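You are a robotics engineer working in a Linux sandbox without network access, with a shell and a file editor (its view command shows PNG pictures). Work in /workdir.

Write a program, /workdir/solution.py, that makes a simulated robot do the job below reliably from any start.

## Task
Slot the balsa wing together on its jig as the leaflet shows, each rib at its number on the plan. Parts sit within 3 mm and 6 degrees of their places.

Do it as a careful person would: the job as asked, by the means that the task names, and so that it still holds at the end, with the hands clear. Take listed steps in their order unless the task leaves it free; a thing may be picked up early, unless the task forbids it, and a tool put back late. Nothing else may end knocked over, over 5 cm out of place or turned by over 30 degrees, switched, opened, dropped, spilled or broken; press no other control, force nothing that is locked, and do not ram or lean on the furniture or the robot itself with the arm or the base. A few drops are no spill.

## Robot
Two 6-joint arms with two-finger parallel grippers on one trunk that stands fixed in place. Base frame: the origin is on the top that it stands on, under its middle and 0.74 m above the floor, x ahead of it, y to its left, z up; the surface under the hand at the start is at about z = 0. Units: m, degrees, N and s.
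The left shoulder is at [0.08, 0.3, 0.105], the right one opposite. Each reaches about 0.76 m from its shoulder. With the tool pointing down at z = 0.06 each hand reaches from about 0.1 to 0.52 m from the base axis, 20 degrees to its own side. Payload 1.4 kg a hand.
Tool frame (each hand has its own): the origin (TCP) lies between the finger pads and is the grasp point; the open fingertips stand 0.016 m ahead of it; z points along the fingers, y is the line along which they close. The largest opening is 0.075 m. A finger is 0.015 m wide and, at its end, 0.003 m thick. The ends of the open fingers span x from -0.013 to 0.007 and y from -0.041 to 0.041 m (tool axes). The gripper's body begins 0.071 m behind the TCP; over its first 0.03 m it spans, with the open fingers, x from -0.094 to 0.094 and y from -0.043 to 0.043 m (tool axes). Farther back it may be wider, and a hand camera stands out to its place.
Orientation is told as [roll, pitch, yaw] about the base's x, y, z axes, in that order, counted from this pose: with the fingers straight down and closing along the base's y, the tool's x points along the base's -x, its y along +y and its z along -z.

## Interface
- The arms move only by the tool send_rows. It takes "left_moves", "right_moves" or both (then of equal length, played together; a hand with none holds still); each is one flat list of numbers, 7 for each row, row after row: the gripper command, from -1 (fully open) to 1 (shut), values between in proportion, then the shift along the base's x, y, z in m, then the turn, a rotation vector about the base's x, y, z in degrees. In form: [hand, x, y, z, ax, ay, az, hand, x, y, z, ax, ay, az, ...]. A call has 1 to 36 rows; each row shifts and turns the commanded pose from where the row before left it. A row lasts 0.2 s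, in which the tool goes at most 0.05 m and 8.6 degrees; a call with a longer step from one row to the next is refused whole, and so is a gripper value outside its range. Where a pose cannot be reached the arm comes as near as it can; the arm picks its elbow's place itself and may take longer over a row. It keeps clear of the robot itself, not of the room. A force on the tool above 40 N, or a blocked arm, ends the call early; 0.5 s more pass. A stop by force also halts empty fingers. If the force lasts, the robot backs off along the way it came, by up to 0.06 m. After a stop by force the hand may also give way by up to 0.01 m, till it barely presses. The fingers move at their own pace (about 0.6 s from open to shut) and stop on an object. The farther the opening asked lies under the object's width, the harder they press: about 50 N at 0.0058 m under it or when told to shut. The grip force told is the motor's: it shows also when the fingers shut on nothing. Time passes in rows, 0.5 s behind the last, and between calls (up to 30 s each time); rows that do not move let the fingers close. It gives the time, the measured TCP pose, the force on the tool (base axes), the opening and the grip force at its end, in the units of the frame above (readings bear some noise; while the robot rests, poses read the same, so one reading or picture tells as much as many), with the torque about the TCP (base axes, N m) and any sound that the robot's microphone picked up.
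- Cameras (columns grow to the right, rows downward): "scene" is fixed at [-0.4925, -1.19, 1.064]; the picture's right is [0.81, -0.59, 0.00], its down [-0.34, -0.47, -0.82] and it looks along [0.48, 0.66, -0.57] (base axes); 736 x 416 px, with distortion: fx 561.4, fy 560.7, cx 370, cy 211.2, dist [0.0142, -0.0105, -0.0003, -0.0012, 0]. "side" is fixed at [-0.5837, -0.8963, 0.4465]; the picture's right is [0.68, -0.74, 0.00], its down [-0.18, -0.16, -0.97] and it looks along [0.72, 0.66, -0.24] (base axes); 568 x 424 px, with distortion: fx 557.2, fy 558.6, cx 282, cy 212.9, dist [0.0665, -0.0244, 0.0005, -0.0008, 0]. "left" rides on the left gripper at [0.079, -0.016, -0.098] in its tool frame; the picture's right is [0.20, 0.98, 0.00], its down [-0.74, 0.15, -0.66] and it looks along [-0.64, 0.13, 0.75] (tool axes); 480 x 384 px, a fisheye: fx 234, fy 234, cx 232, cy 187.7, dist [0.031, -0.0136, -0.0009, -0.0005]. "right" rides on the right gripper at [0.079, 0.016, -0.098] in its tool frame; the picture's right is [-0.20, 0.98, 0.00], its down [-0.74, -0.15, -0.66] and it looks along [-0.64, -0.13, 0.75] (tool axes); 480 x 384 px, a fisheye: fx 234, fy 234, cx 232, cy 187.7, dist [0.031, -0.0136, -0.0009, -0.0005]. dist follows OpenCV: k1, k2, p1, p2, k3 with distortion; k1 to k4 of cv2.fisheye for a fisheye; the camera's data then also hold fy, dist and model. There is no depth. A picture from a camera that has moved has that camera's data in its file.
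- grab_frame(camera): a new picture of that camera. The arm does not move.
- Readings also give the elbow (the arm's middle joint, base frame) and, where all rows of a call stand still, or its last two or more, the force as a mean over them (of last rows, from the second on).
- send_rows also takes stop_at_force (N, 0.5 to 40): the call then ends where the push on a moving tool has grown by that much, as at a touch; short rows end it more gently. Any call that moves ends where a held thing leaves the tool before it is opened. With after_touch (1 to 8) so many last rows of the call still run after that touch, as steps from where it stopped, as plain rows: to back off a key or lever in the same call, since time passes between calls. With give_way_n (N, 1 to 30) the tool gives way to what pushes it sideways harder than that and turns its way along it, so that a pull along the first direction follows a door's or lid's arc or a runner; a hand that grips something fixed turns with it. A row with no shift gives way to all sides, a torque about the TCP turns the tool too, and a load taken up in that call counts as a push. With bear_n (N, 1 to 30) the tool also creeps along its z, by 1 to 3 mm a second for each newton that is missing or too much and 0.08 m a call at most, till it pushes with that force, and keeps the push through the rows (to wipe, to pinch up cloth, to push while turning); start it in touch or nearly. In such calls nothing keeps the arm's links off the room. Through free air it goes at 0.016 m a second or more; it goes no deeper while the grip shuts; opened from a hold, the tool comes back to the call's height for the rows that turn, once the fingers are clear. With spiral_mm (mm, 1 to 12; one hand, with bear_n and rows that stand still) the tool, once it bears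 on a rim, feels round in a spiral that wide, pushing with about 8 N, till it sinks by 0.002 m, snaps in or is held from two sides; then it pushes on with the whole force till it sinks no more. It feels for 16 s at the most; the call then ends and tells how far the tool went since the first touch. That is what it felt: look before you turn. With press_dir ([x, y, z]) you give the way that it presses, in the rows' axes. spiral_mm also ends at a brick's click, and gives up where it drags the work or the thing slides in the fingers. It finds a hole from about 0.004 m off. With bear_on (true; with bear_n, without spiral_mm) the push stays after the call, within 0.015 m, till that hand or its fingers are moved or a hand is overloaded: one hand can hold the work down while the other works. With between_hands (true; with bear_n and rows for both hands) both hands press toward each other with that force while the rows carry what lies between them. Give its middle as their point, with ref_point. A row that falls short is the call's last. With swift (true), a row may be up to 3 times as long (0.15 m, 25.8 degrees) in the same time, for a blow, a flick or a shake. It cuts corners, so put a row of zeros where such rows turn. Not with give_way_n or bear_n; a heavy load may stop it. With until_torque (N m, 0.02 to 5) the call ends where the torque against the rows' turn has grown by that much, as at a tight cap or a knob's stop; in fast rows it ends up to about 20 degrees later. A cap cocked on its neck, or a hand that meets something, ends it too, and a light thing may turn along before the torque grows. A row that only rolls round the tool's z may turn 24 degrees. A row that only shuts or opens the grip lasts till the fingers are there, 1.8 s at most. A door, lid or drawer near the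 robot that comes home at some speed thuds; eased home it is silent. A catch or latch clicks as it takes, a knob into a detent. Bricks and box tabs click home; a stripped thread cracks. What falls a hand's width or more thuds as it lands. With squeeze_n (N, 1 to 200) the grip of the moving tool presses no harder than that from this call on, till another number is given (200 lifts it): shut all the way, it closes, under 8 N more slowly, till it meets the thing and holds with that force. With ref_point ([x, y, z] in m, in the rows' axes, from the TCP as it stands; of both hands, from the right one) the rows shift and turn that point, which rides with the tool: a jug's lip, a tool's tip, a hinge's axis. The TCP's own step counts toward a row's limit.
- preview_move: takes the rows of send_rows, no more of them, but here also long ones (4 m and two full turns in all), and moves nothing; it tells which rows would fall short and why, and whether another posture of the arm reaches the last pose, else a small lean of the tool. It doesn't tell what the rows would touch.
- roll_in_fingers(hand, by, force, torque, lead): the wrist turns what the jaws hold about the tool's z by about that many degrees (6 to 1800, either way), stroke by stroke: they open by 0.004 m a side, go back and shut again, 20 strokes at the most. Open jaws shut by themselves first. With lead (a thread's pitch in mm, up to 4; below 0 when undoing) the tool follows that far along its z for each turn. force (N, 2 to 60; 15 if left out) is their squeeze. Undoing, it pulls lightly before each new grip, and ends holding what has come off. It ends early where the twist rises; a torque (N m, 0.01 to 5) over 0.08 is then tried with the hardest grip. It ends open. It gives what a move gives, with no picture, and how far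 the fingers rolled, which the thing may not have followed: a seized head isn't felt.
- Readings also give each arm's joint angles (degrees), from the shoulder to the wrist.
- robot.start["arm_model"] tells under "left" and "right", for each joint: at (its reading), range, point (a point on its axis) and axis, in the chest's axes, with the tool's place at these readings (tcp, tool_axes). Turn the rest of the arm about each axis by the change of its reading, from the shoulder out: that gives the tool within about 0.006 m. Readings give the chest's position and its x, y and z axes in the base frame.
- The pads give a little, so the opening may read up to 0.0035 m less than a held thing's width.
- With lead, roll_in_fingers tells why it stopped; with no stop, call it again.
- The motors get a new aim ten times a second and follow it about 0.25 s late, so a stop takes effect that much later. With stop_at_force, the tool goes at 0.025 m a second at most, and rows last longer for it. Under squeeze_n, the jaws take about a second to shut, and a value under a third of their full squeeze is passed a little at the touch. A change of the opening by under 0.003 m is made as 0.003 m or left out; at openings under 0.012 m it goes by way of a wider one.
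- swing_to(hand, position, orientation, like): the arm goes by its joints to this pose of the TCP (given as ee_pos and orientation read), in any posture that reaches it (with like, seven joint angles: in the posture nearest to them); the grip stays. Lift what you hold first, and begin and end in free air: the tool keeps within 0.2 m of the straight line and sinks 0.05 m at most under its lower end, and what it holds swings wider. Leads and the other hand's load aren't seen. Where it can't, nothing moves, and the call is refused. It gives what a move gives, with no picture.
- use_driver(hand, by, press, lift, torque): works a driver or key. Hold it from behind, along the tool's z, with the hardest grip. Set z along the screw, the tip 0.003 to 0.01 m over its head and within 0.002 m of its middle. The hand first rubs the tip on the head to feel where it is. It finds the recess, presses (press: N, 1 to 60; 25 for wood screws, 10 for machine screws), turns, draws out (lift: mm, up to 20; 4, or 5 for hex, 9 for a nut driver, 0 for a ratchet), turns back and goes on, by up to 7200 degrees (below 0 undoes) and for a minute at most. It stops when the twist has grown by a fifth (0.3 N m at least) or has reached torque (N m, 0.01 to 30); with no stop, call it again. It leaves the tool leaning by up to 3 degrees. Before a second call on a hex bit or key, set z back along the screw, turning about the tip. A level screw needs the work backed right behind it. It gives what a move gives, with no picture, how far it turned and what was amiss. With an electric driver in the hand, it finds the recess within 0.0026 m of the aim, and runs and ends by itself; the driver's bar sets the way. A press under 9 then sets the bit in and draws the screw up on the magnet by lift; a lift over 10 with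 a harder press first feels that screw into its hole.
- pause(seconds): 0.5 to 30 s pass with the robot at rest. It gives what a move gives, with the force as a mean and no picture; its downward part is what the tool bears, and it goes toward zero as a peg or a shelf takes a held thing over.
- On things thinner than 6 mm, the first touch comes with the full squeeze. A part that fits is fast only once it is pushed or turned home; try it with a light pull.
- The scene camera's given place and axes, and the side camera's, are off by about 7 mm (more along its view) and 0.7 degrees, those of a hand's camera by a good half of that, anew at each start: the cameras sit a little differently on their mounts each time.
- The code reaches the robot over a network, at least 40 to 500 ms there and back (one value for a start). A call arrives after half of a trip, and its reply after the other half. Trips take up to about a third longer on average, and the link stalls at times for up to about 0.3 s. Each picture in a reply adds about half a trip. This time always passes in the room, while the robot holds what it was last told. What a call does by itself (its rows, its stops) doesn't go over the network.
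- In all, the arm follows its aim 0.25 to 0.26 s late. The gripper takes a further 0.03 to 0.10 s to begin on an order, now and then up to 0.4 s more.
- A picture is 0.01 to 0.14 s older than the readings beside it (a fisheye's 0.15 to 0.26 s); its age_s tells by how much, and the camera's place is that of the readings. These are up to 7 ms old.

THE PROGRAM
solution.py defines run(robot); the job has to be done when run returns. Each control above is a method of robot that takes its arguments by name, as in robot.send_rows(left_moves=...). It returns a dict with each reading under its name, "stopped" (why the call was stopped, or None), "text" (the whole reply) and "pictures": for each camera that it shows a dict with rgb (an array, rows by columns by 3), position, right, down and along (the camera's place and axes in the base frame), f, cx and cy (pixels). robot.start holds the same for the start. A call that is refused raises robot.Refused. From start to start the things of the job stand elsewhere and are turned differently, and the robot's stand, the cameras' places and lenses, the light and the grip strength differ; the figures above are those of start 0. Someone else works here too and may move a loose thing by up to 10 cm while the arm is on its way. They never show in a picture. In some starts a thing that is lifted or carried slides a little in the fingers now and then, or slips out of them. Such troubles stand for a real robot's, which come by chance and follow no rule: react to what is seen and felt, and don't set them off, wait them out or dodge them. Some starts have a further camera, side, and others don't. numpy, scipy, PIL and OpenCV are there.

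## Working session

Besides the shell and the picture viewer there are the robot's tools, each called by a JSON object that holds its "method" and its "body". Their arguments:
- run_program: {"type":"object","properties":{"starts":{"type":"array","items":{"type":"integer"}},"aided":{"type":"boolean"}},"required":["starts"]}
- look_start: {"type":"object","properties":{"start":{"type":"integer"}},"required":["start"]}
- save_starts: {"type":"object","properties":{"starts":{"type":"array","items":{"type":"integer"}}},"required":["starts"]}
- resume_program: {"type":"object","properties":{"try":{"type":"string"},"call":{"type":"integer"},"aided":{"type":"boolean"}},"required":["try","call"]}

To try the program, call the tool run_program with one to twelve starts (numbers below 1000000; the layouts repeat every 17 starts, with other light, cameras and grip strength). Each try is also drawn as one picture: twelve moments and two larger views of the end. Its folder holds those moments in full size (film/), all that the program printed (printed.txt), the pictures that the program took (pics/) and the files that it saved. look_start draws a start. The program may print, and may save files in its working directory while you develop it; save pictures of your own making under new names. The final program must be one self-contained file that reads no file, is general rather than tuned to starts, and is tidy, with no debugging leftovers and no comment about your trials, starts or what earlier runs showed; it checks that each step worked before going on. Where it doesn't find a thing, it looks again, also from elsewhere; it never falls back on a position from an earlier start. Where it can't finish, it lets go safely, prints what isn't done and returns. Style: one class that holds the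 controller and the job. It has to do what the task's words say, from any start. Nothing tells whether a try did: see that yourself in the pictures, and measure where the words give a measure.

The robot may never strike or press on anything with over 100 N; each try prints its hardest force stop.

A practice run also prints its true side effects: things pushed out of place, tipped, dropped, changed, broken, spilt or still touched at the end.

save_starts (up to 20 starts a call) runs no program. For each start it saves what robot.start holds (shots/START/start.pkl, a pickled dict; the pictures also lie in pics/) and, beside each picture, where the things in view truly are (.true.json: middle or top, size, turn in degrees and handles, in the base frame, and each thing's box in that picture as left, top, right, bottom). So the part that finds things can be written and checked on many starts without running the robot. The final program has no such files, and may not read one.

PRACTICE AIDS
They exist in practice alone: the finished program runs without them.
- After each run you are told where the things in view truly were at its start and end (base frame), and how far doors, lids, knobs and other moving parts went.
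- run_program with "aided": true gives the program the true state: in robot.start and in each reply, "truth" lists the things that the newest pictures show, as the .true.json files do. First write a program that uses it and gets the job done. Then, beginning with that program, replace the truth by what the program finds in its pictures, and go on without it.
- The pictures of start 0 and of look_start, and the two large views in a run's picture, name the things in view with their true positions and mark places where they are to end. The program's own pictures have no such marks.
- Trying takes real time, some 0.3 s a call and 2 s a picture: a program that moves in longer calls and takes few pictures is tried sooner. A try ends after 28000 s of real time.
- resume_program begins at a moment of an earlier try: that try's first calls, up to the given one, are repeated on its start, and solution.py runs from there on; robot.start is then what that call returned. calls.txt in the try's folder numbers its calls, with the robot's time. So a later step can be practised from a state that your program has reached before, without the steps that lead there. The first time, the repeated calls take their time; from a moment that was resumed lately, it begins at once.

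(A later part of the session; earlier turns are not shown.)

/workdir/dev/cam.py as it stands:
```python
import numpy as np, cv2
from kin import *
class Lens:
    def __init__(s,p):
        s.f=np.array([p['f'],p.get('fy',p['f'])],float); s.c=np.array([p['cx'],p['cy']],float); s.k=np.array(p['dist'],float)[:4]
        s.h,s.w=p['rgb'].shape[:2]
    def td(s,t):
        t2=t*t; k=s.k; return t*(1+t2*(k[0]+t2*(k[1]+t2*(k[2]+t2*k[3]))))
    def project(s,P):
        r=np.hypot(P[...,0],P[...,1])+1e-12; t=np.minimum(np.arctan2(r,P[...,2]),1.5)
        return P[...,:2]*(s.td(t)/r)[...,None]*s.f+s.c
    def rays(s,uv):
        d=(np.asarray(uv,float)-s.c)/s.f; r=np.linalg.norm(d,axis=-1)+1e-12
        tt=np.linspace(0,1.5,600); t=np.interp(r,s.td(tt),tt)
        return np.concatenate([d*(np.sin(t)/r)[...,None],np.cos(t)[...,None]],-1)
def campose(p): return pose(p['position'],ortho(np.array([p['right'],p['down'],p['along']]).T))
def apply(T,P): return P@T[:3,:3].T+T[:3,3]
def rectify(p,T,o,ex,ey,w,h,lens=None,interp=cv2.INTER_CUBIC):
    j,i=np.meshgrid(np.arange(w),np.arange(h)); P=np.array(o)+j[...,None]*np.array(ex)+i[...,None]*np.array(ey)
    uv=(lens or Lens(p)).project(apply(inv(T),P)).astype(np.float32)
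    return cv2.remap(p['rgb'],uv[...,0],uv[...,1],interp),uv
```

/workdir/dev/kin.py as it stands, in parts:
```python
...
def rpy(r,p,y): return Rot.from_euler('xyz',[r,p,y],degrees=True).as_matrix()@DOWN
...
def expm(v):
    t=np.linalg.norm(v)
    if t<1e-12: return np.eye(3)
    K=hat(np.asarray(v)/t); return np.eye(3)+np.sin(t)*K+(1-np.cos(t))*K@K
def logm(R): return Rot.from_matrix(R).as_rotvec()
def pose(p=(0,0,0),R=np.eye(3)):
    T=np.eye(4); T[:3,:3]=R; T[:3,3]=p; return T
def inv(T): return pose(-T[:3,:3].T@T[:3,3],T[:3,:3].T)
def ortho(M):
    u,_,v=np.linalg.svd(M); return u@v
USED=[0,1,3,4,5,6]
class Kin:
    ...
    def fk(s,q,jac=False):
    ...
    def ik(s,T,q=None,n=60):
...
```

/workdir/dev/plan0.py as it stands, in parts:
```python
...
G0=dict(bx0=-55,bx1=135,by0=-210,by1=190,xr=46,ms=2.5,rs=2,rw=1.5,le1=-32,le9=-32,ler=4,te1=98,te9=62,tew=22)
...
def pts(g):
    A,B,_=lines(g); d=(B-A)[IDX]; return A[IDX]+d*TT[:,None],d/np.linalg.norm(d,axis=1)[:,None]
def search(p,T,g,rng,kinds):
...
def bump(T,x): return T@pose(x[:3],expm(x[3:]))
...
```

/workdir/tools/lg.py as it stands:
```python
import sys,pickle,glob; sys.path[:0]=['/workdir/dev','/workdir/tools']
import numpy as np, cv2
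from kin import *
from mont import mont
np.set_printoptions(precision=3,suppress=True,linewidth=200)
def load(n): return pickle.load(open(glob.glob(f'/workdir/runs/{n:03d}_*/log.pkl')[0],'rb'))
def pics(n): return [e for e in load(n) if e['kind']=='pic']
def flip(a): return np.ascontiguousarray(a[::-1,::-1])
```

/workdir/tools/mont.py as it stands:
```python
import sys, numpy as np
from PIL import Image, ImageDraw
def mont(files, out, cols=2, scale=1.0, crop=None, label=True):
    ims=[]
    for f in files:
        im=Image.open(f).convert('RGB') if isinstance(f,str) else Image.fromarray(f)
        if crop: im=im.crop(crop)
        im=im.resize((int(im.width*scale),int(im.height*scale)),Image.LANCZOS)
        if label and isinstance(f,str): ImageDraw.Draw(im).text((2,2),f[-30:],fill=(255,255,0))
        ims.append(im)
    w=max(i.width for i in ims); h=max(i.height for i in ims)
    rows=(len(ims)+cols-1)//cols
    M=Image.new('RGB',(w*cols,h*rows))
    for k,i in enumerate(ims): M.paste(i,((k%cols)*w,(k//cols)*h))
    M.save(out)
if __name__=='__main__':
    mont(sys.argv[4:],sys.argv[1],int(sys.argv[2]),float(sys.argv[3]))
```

View /workdir/v/a.png

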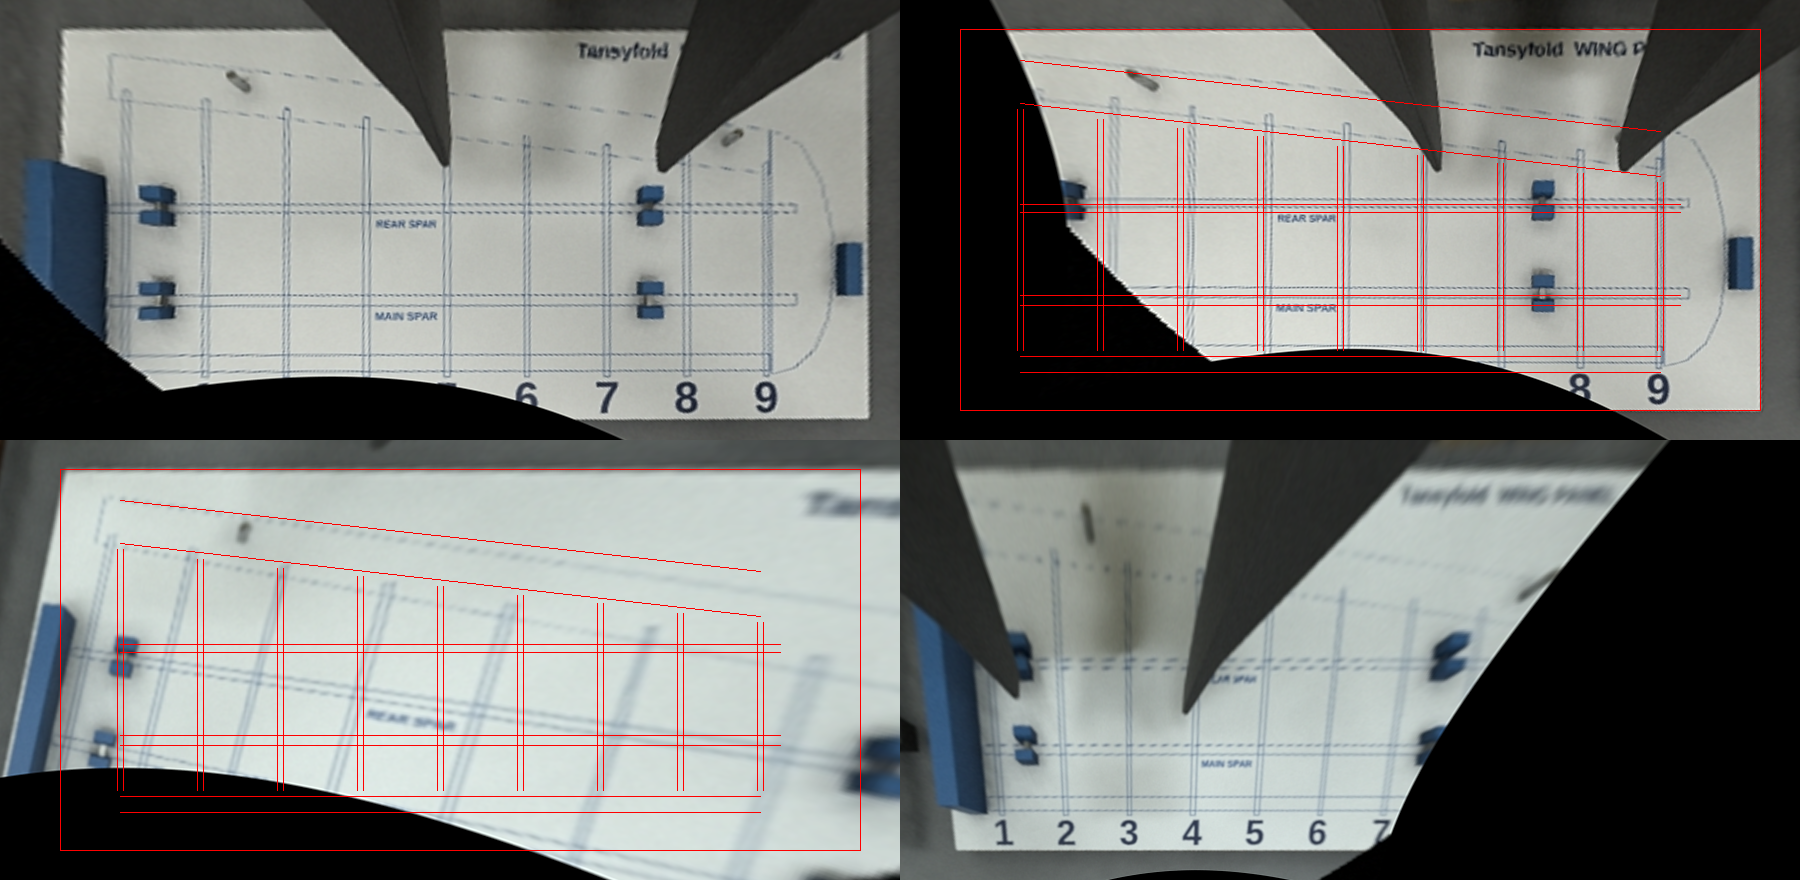

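```bash
cd /workdir; cat > /tmp/a.py <<'E'
import sys; sys.path.insert(0,'/workdir/tools')
from lg import *
from plan0 import *
LG=load(3); st=LG[0]['r']; P=pics(3); J=pose([0.265,-0.02,0])
K={h:Kin(st,h) for h in('left','right')}
X={};M={}
for h in K:
    Ts=[inv(pose(e['last'][h+'_ee_pos'],rpy(*e['last'][h+'_orientation'])))@campose(e['pic']) for e in P if e['cam']==h]
    m=np.mean(Ts,0); X[h]=pose(m[:3,3],ortho(m[:3,:3])); print(h,np.round(X[h],4).tolist(),np.std(Ts,0)[:3,3]*1e3)
    S=np.array([e['pic']['rgb'].max(2) for e in P if e['cam']==h and e['tag']!='hand'])
    M[h]=cv2.dilate((np.percentile(S,93,axis=0)<85).astype(np.uint8),np.ones((11,11)))
use=[i for i,e in enumerate(P) if e['tag'] in('jig','tip')]
Q={i:K[P[i]['cam']].ik(campose(P[i]['pic'])@inv(X[P[i]['cam']]),np.radians(P[i]['last'][P[i]['cam']+'_joint angles'])[USED])[0] for i in range(len(P))}
g=dict(G0); g.update(bx0=-60,bx1=133,by0=-211,by1=191,te1=100,te9=63)
gk=list(g)
T={i:inv(J)@campose(P[i]['pic']) for i in use}
def srch(i,rng,kinds):
    a,uv,n=search(P[i]['pic'],T[i],g,rng,kinds); ok=M[P[i]['cam']][uv[:,1].astype(int).clip(0,383),uv[:,0].astype(int).clip(0,479)]==0
    return a[ok],uv[ok],n[ok]
for h in K:
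    x=np.zeros(12); ii=[i for i in use if P[i]['cam']==h]
    def cam(i,x): return inv(J)@bump(K[h].fk(Q[i]+x[:6])@X[h],x[6:])
    for rng in(25,12,6):
        ms={i:srch(i,rng,[0]) for i in ii}; Pm,_=pts(g); lens=Lens(P[ii[0]]['pic'])
        f=lambda x:np.concatenate([((lens.project(apply(inv(cam(i,x)),Pm[ms[i][0]]))-ms[i][1])*ms[i][2]).sum(1) for i in ii]+[x/0.02])
        r=least_squares(f,x,loss='soft_l1',f_scale=1,x_scale=.01); x=r.x
        for i in ii: T[i]=cam(i,x)
        print(h,rng,len(r.fun),np.median(abs(r.fun)),np.degrees(x[:6]),x[6:9]*1e3,np.degrees(x[9:]))
T0=dict(T)
def ba(rng,kinds,free,sp,sr):
    ms={i:srch(i,rng,kinds) for i in use}
    for it in range(4):
        Pm,_=pts(g); dP=[pts({**g,k:g[k]+.01})[0] for k in free]
        n=6*len(use)+len(free); H=np.zeros((n,n)); b=np.zeros(n); allr=[]
        for a,i in enumerate(use):
            lens=Lens(P[i]['pic']); j,uv,nn=ms[i]
            f=lambda T,Pm:((lens.project(apply(inv(T),Pm[j]))-uv)*nn).sum(1)
            r=f(T[i],Pm); Jm=np.array([(f(bump(T[i],e*1e-5),Pm)-r)/1e-5 for e in np.eye(6)]+[(f(T[i],d)-r)/.01 for d in dP]).T
            w=1/(1+(r/max(.3,rng/6))**2)/.3**2; ix=np.r_[6*a:6*a+6,6*len(use):n]; allr.append(r)
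            H[np.ix_(ix,ix)]+=Jm.T@(Jm*w[:,None]); b[ix]+=Jm.T@(w*r)
            D=inv(T0[i])@T[i]; W=np.array([sp]*3+[sr]*3)**-2.; H[ix[:6],ix[:6]]+=W; b[ix[:6]]+=W*np.r_[D[:3,3],logm(D[:3,:3])]
        H[np.diag_indices(n)]+=.01
        d=-np.linalg.solve(H,b)
        for a,i in enumerate(use): T[i]=bump(T[i],d[6*a:6*a+6])
        for k,v in zip(free,d[6*len(use):]): g[k]+=v
    r=np.concatenate(allr); print(rng,len(r),np.median(abs(r)),{k:round(float(g[k]),2) for k in free})
    return allr
ba(5,[0],['bx0','bx1','by0','by1'],.0005,.003);ba(3,[0],['bx0','bx1','by0','by1'],.0005,.003)
def mosaic():
    acc=0;wt=0
    for i in use:
        if P[i]['cam']!='right': continue
        im,uv=rectify(P[i]['pic'],T[i],[0.15,0.22,0.012],[0,-0.00025,0],[-0.00025,0,0],1800,880)
        m=cv2.remap(M['right'],uv[...,0],uv[...,1],0,borderValue=1)==0
        w=m*np.minimum(np.linalg.norm(np.gradient(uv,axis=0),axis=2),np.linalg.norm(np.gradient(uv,axis=1),axis=2))**4
        acc=acc+im*w[...,None]; wt=wt+w
    return (acc/(wt[...,None]+1e-12)).astype(np.uint8)
mont([mosaic()],'/workdir/v/a.png',1,1)
pickle.dump((T,g,M,X,Q),open('/tmp/T3.pkl','wb'))
E
python3 /tmp/a.py
```

```text
left [[0.204, -0.738, -0.6433, 0.0789], [0.979, 0.1537, 0.1342, -0.0156], [-0.0002, -0.6571, 0.7538, -0.0985], [0.0, 0.0, 0.0, 1.0]] [0.417 0.509 0.285]
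right [[-0.2022, -0.7386, -0.6431, 0.0784], [0.9794, -0.1522, -0.133, 0.0153], [0.0004, -0.6567, 0.7541, -0.0983], [0.0, 0.0, 0.0, 1.0]] [0.973 0.432 0.325]
left 25 1528 1.865846457748849 [ 1.251  1.047  1.904 -1.794  0.696 -0.299] [-4.149 13.545 -2.607] [1.011 0.872 2.306]
left 12 1507 1.962710220199889 [ 1.342  1.026  1.868 -1.812  0.812 -0.327] [-3.785 13.331 -2.964] [1.017 0.793 2.23 ]
left 6 1390 1.661700945901821 [ 1.442  0.819  2.098 -2.15   0.778 -0.285] [-4.217 15.133 -4.21 ] [1.581 0.945 2.459]
right 25 1874 1.5470254863864348 [0.426 0.706 1.248 0.505 0.245 0.306] [-0.125  3.349 -6.494] [-2.222  0.849  1.998]
right 12 1853 1.36722821098667 [0.344 0.822 1.537 0.22  0.242 0.334] [ 0.379  4.044 -7.724] [-2.274  0.763  1.901]
right 6 1699 1.2486013444455721 [0.271 0.892 1.415 0.518 0.427 0.205] [-0.964  5.332 -7.151] [-1.748  1.283  2.243]
5 2970 0.060005296385921586 {'bx0': -59.95, 'bx1': 134.57, 'by0': -209.49, 'by1': 192.96}
3 3125 0.049850654800697246 {'bx0': -60.07, 'bx1': 134.6, 'by0': -209.92, 'by1': 192.91}
```

View /workdir/v/a.png

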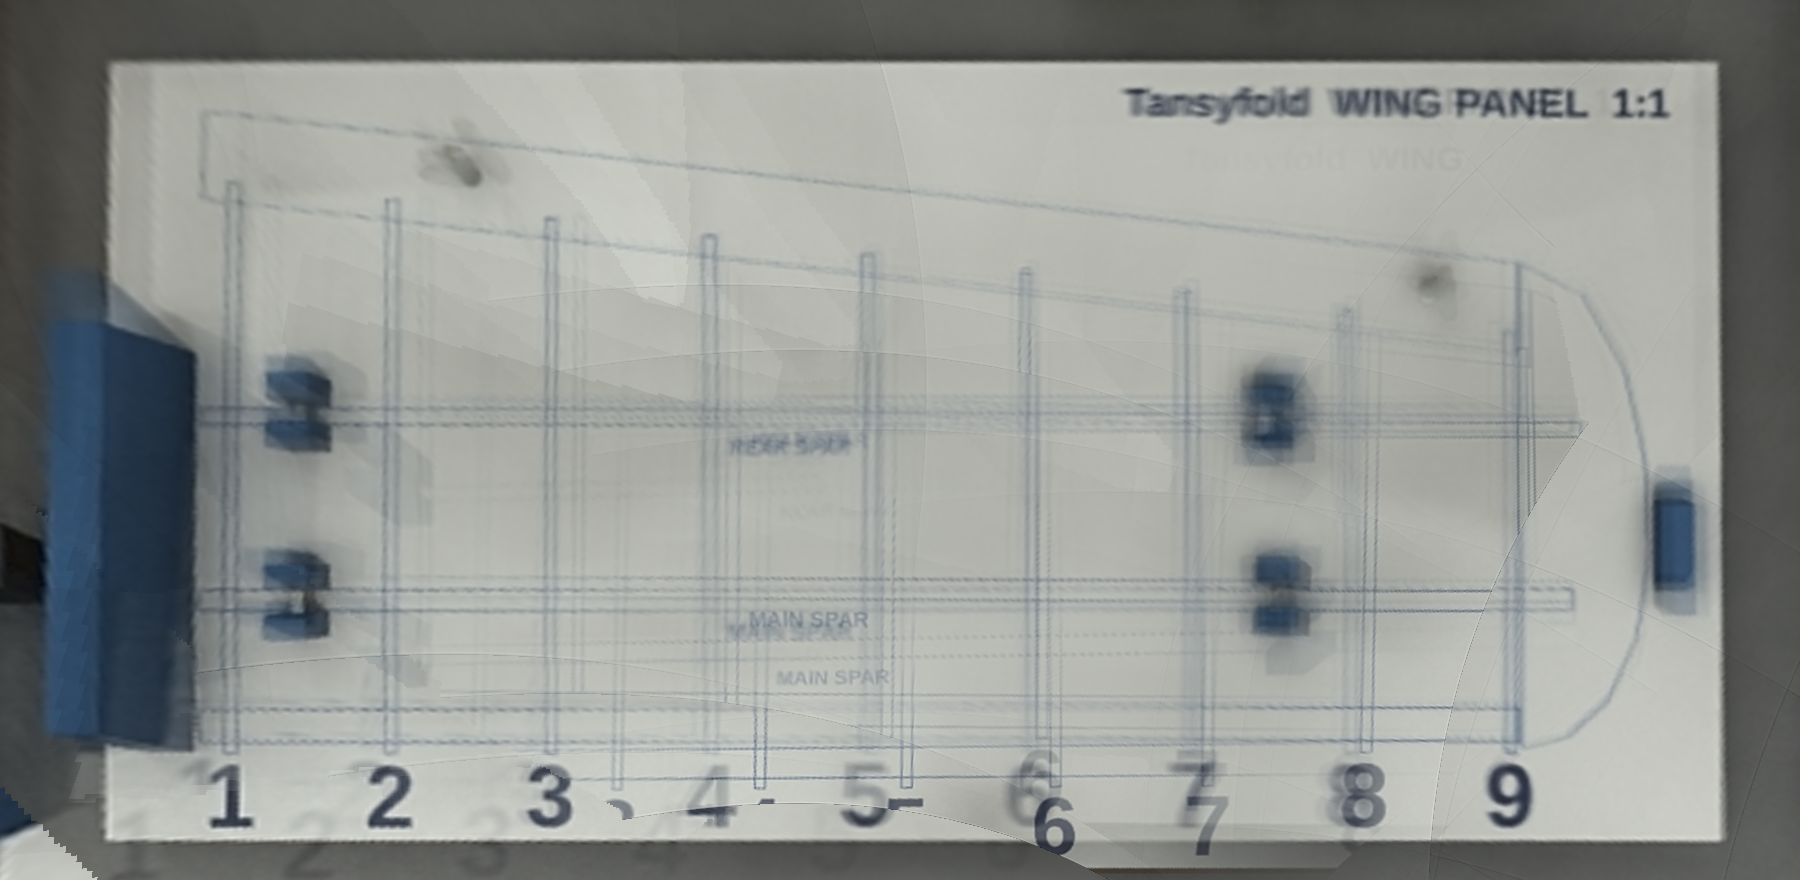

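```bash
cd /workdir; python3 - <<'E'
s=open('/tmp/a.py').read()
a=s.index("for h in K:\n    x=np.zeros(12)"); b=s.index("T0=dict(T)")
s=s[:a]+'''
x=np.zeros(29); lens=Lens(P[0]['pic'])
g.update(bx1=134.6,by0=-210,by1=192,te1=99.5,te9=63,xr=44.5,le1=-31,le9=-31)
def cam(i,x):
    h=P[i]['cam']; y=x[:12] if h=='left' else x[12:24]
    return inv(J@pose([x[24],x[25],0],expm([0,0,x[26]])))@bump(K[h].fk(Q[i]+y[:6])@X[h],y[6:])
g0=dict(g)
def gg(x): return {**g0,'bx1':g0['bx1']+x[27]*1e3,'by1':g0['by1']+x[28]*1e3}
for rng in(25,12,6):
    ms={i:srch(i,rng,[0]) for i in use}
    def f(x):
        Pm=pts(gg(x))[0]
        return np.concatenate([((lens.project(apply(inv(cam(i,x)),Pm[ms[i][0]]))-ms[i][1])*ms[i][2]).sum(1) for i in use]+[x/0.02])
    r=least_squares(f,x,loss='soft_l1',f_scale=1,x_scale=.01,max_nfev=15); x=r.x; g=gg(x)
    for i in use: T[i]=cam(i,x)
    print(rng,len(r.fun),np.median(abs(r.fun)),x[24:]*1e3)
    for y in(x[:12],x[12:24]): print(np.degrees(y[:6]),y[6:9]*1e3,np.degrees(y[9:]))
'''+s[b:]
s=s.replace("def mosaic","fr=[k for k in g]\nfor rng in(3,2.5,2,1.5,1.5): allr=ba(rng,[0,1],fr,.002,.01)\nprint([(i,len(r),round(float(np.median(abs(r))),2)) for i,r in zip(use,allr)])\ndef mosaic")
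open('/tmp/a.py','w').write(s)
E
python3 /tmp/a.py
```

```text
left [[0.204, -0.738, -0.6433, 0.0789], [0.979, 0.1537, 0.1342, -0.0156], [-0.0002, -0.6571, 0.7538, -0.0985], [0.0, 0.0, 0.0, 1.0]] [0.417 0.509 0.285]
right [[-0.2022, -0.7386, -0.6431, 0.0784], [0.9794, -0.1522, -0.133, 0.0153], [0.0004, -0.6567, 0.7541, -0.0983], [0.0, 0.0, 0.0, 1.0]] [0.973 0.432 0.325]
25 3428 1.0988638683805922 [-0.964 16.145 27.031  3.184  2.749]
[-0.769 -0.46   2.699  0.331  1.4   -0.688] [ 0.914  8.396 -2.124] [ 0.208 -0.134  0.798]
[ 2.132 -0.088  2.832 -4.249 -0.298  0.854] [  3.412  11.248 -11.508] [-0.171 -0.711  0.369]
12 3429 1.0168974639173034 [-1.017 15.953 26.659  2.909  3.231]
[-0.727 -0.511  2.678  0.361  1.461 -0.739] [ 1.349  8.168 -2.138] [ 0.248 -0.219  0.739]
[ 2.132  0.071  2.896 -4.283 -0.202  0.875] [  3.14   11.29  -12.489] [-0.357 -0.61   0.457]
6 3302 0.9092309035199144 [-0.577 15.185 26.835  2.57   4.255]
[-0.782 -0.547  2.666  0.395  1.455 -0.784] [ 1.48   7.601 -1.746] [ 0.153 -0.255  0.744]
[ 1.96   0.292  2.804 -4.217 -0.175  0.761] [  2.968  12.538 -13.02 ] [ 0.02  -0.472  0.468]
5 3254 0.04043027723995743 {'bx0': -59.02, 'bx1': 138.03, 'by0': -210.89, 'by1': 196.72}
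3 3233 0.03900931996489016 {'bx0': -59.03, 'bx1': 137.99, 'by0': -210.83, 'by1': 196.73}
3 12660 0.07804453952810213 {'bx0': -60.12, 'bx1': 136.22, 'by0': -211.09, 'by1': 194.2, 'xr': 44.07, 'ms': 2.62, 'rs': 0.13, 'rw': 0.64, 'le1': -31.42, 'le9': -31.47, 'ler': 4.11, 'te1': 100.08, 'te9': 64.01, 'tew': 22.28}
2.5 15940 0.07123635919661597 {'bx0': -59.91, 'bx1': 135.7, 'by0': -210.35, 'by1': 193.33, 'xr': 44.01, 'ms': 2.61, 'rs': -0.0, 'rw': 0.03, 'le1': -31.32, 'le9': -31.33, 'ler': 4.1, 'te1': 99.78, 'te9': 63.76, 'tew': 22.21}
2 16071 0.06799325117790345 {'bx0': -59.87, 'bx1': 135.6, 'by0': -210.18, 'by1': 193.31, 'xr': 43.98, 'ms': 2.61, 'rs': -0.0, 'rw': 0.0, 'le1': -31.3, 'le9': -31.29, 'ler': 4.09, 'te1': 99.72, 'te9': 63.7, 'tew': 22.19}
1.5 16050 0.06637935153532368 {'bx0': -59.87, 'bx1': 135.6, 'by0': -210.17, 'by1': 193.37, 'xr': 43.98, 'ms': 2.61, 'rs': -0.0, 'rw': 0.0, 'le1': -31.3, 'le9': -31.29, 'ler': 4.09, 'te1': 99.73, 'te9': 63.7, 'tew': 22.19}
1.5 16025 0.06458965044348072 {'bx0': -59.86, 'bx1': 135.58, 'by0': -210.15, 'by1': 193.38, 'xr': 43.97, 'ms': 2.61, 'rs': -0.0, 'rw': -0.0, 'le1': -31.3, 'le9': -31.29, 'ler': 4.09, 'te1': 99.72, 'te9': 63.69, 'tew': 22.19}
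[(10, 427, 0.05), (11, 238, 0.05), (12, 138, 0.03), (13, 296, 0.04), (14, 588, 0.05), (15, 578, 0.07), (16, 494, 0.04), (17, 657, 0.05), (18, 219, 0.03), (19, 252, 0.03), (20, 536, 0.06), (21, 396, 0.09), (22, 351, 0.06), (23, 443, 0.04), (24, 391, 0.06), (25, 376, 0.07), (26, 427, 0.05), (27, 511, 0.12), (28, 154, 0.24), (29, 576, 0.04), (30, 691, 0.05), (47, 415, 0.08), (48, 263, 0.05), (49, 90, 0.03), (50, 193, 0.04), (51, 418, 0.05), (52, 499, 0.08), (53, 633, 0.08), (54, 437, 0.04), (55, 535, 0.13), (56, 591, 0.16), (57, 529, 0.08), (58, 478, 0.09), (59, 661, 0.15), (60, 652, 0.1), (61, 344, 0.09), (62, 145, 0.03), (63, 403, 0.05)]
```

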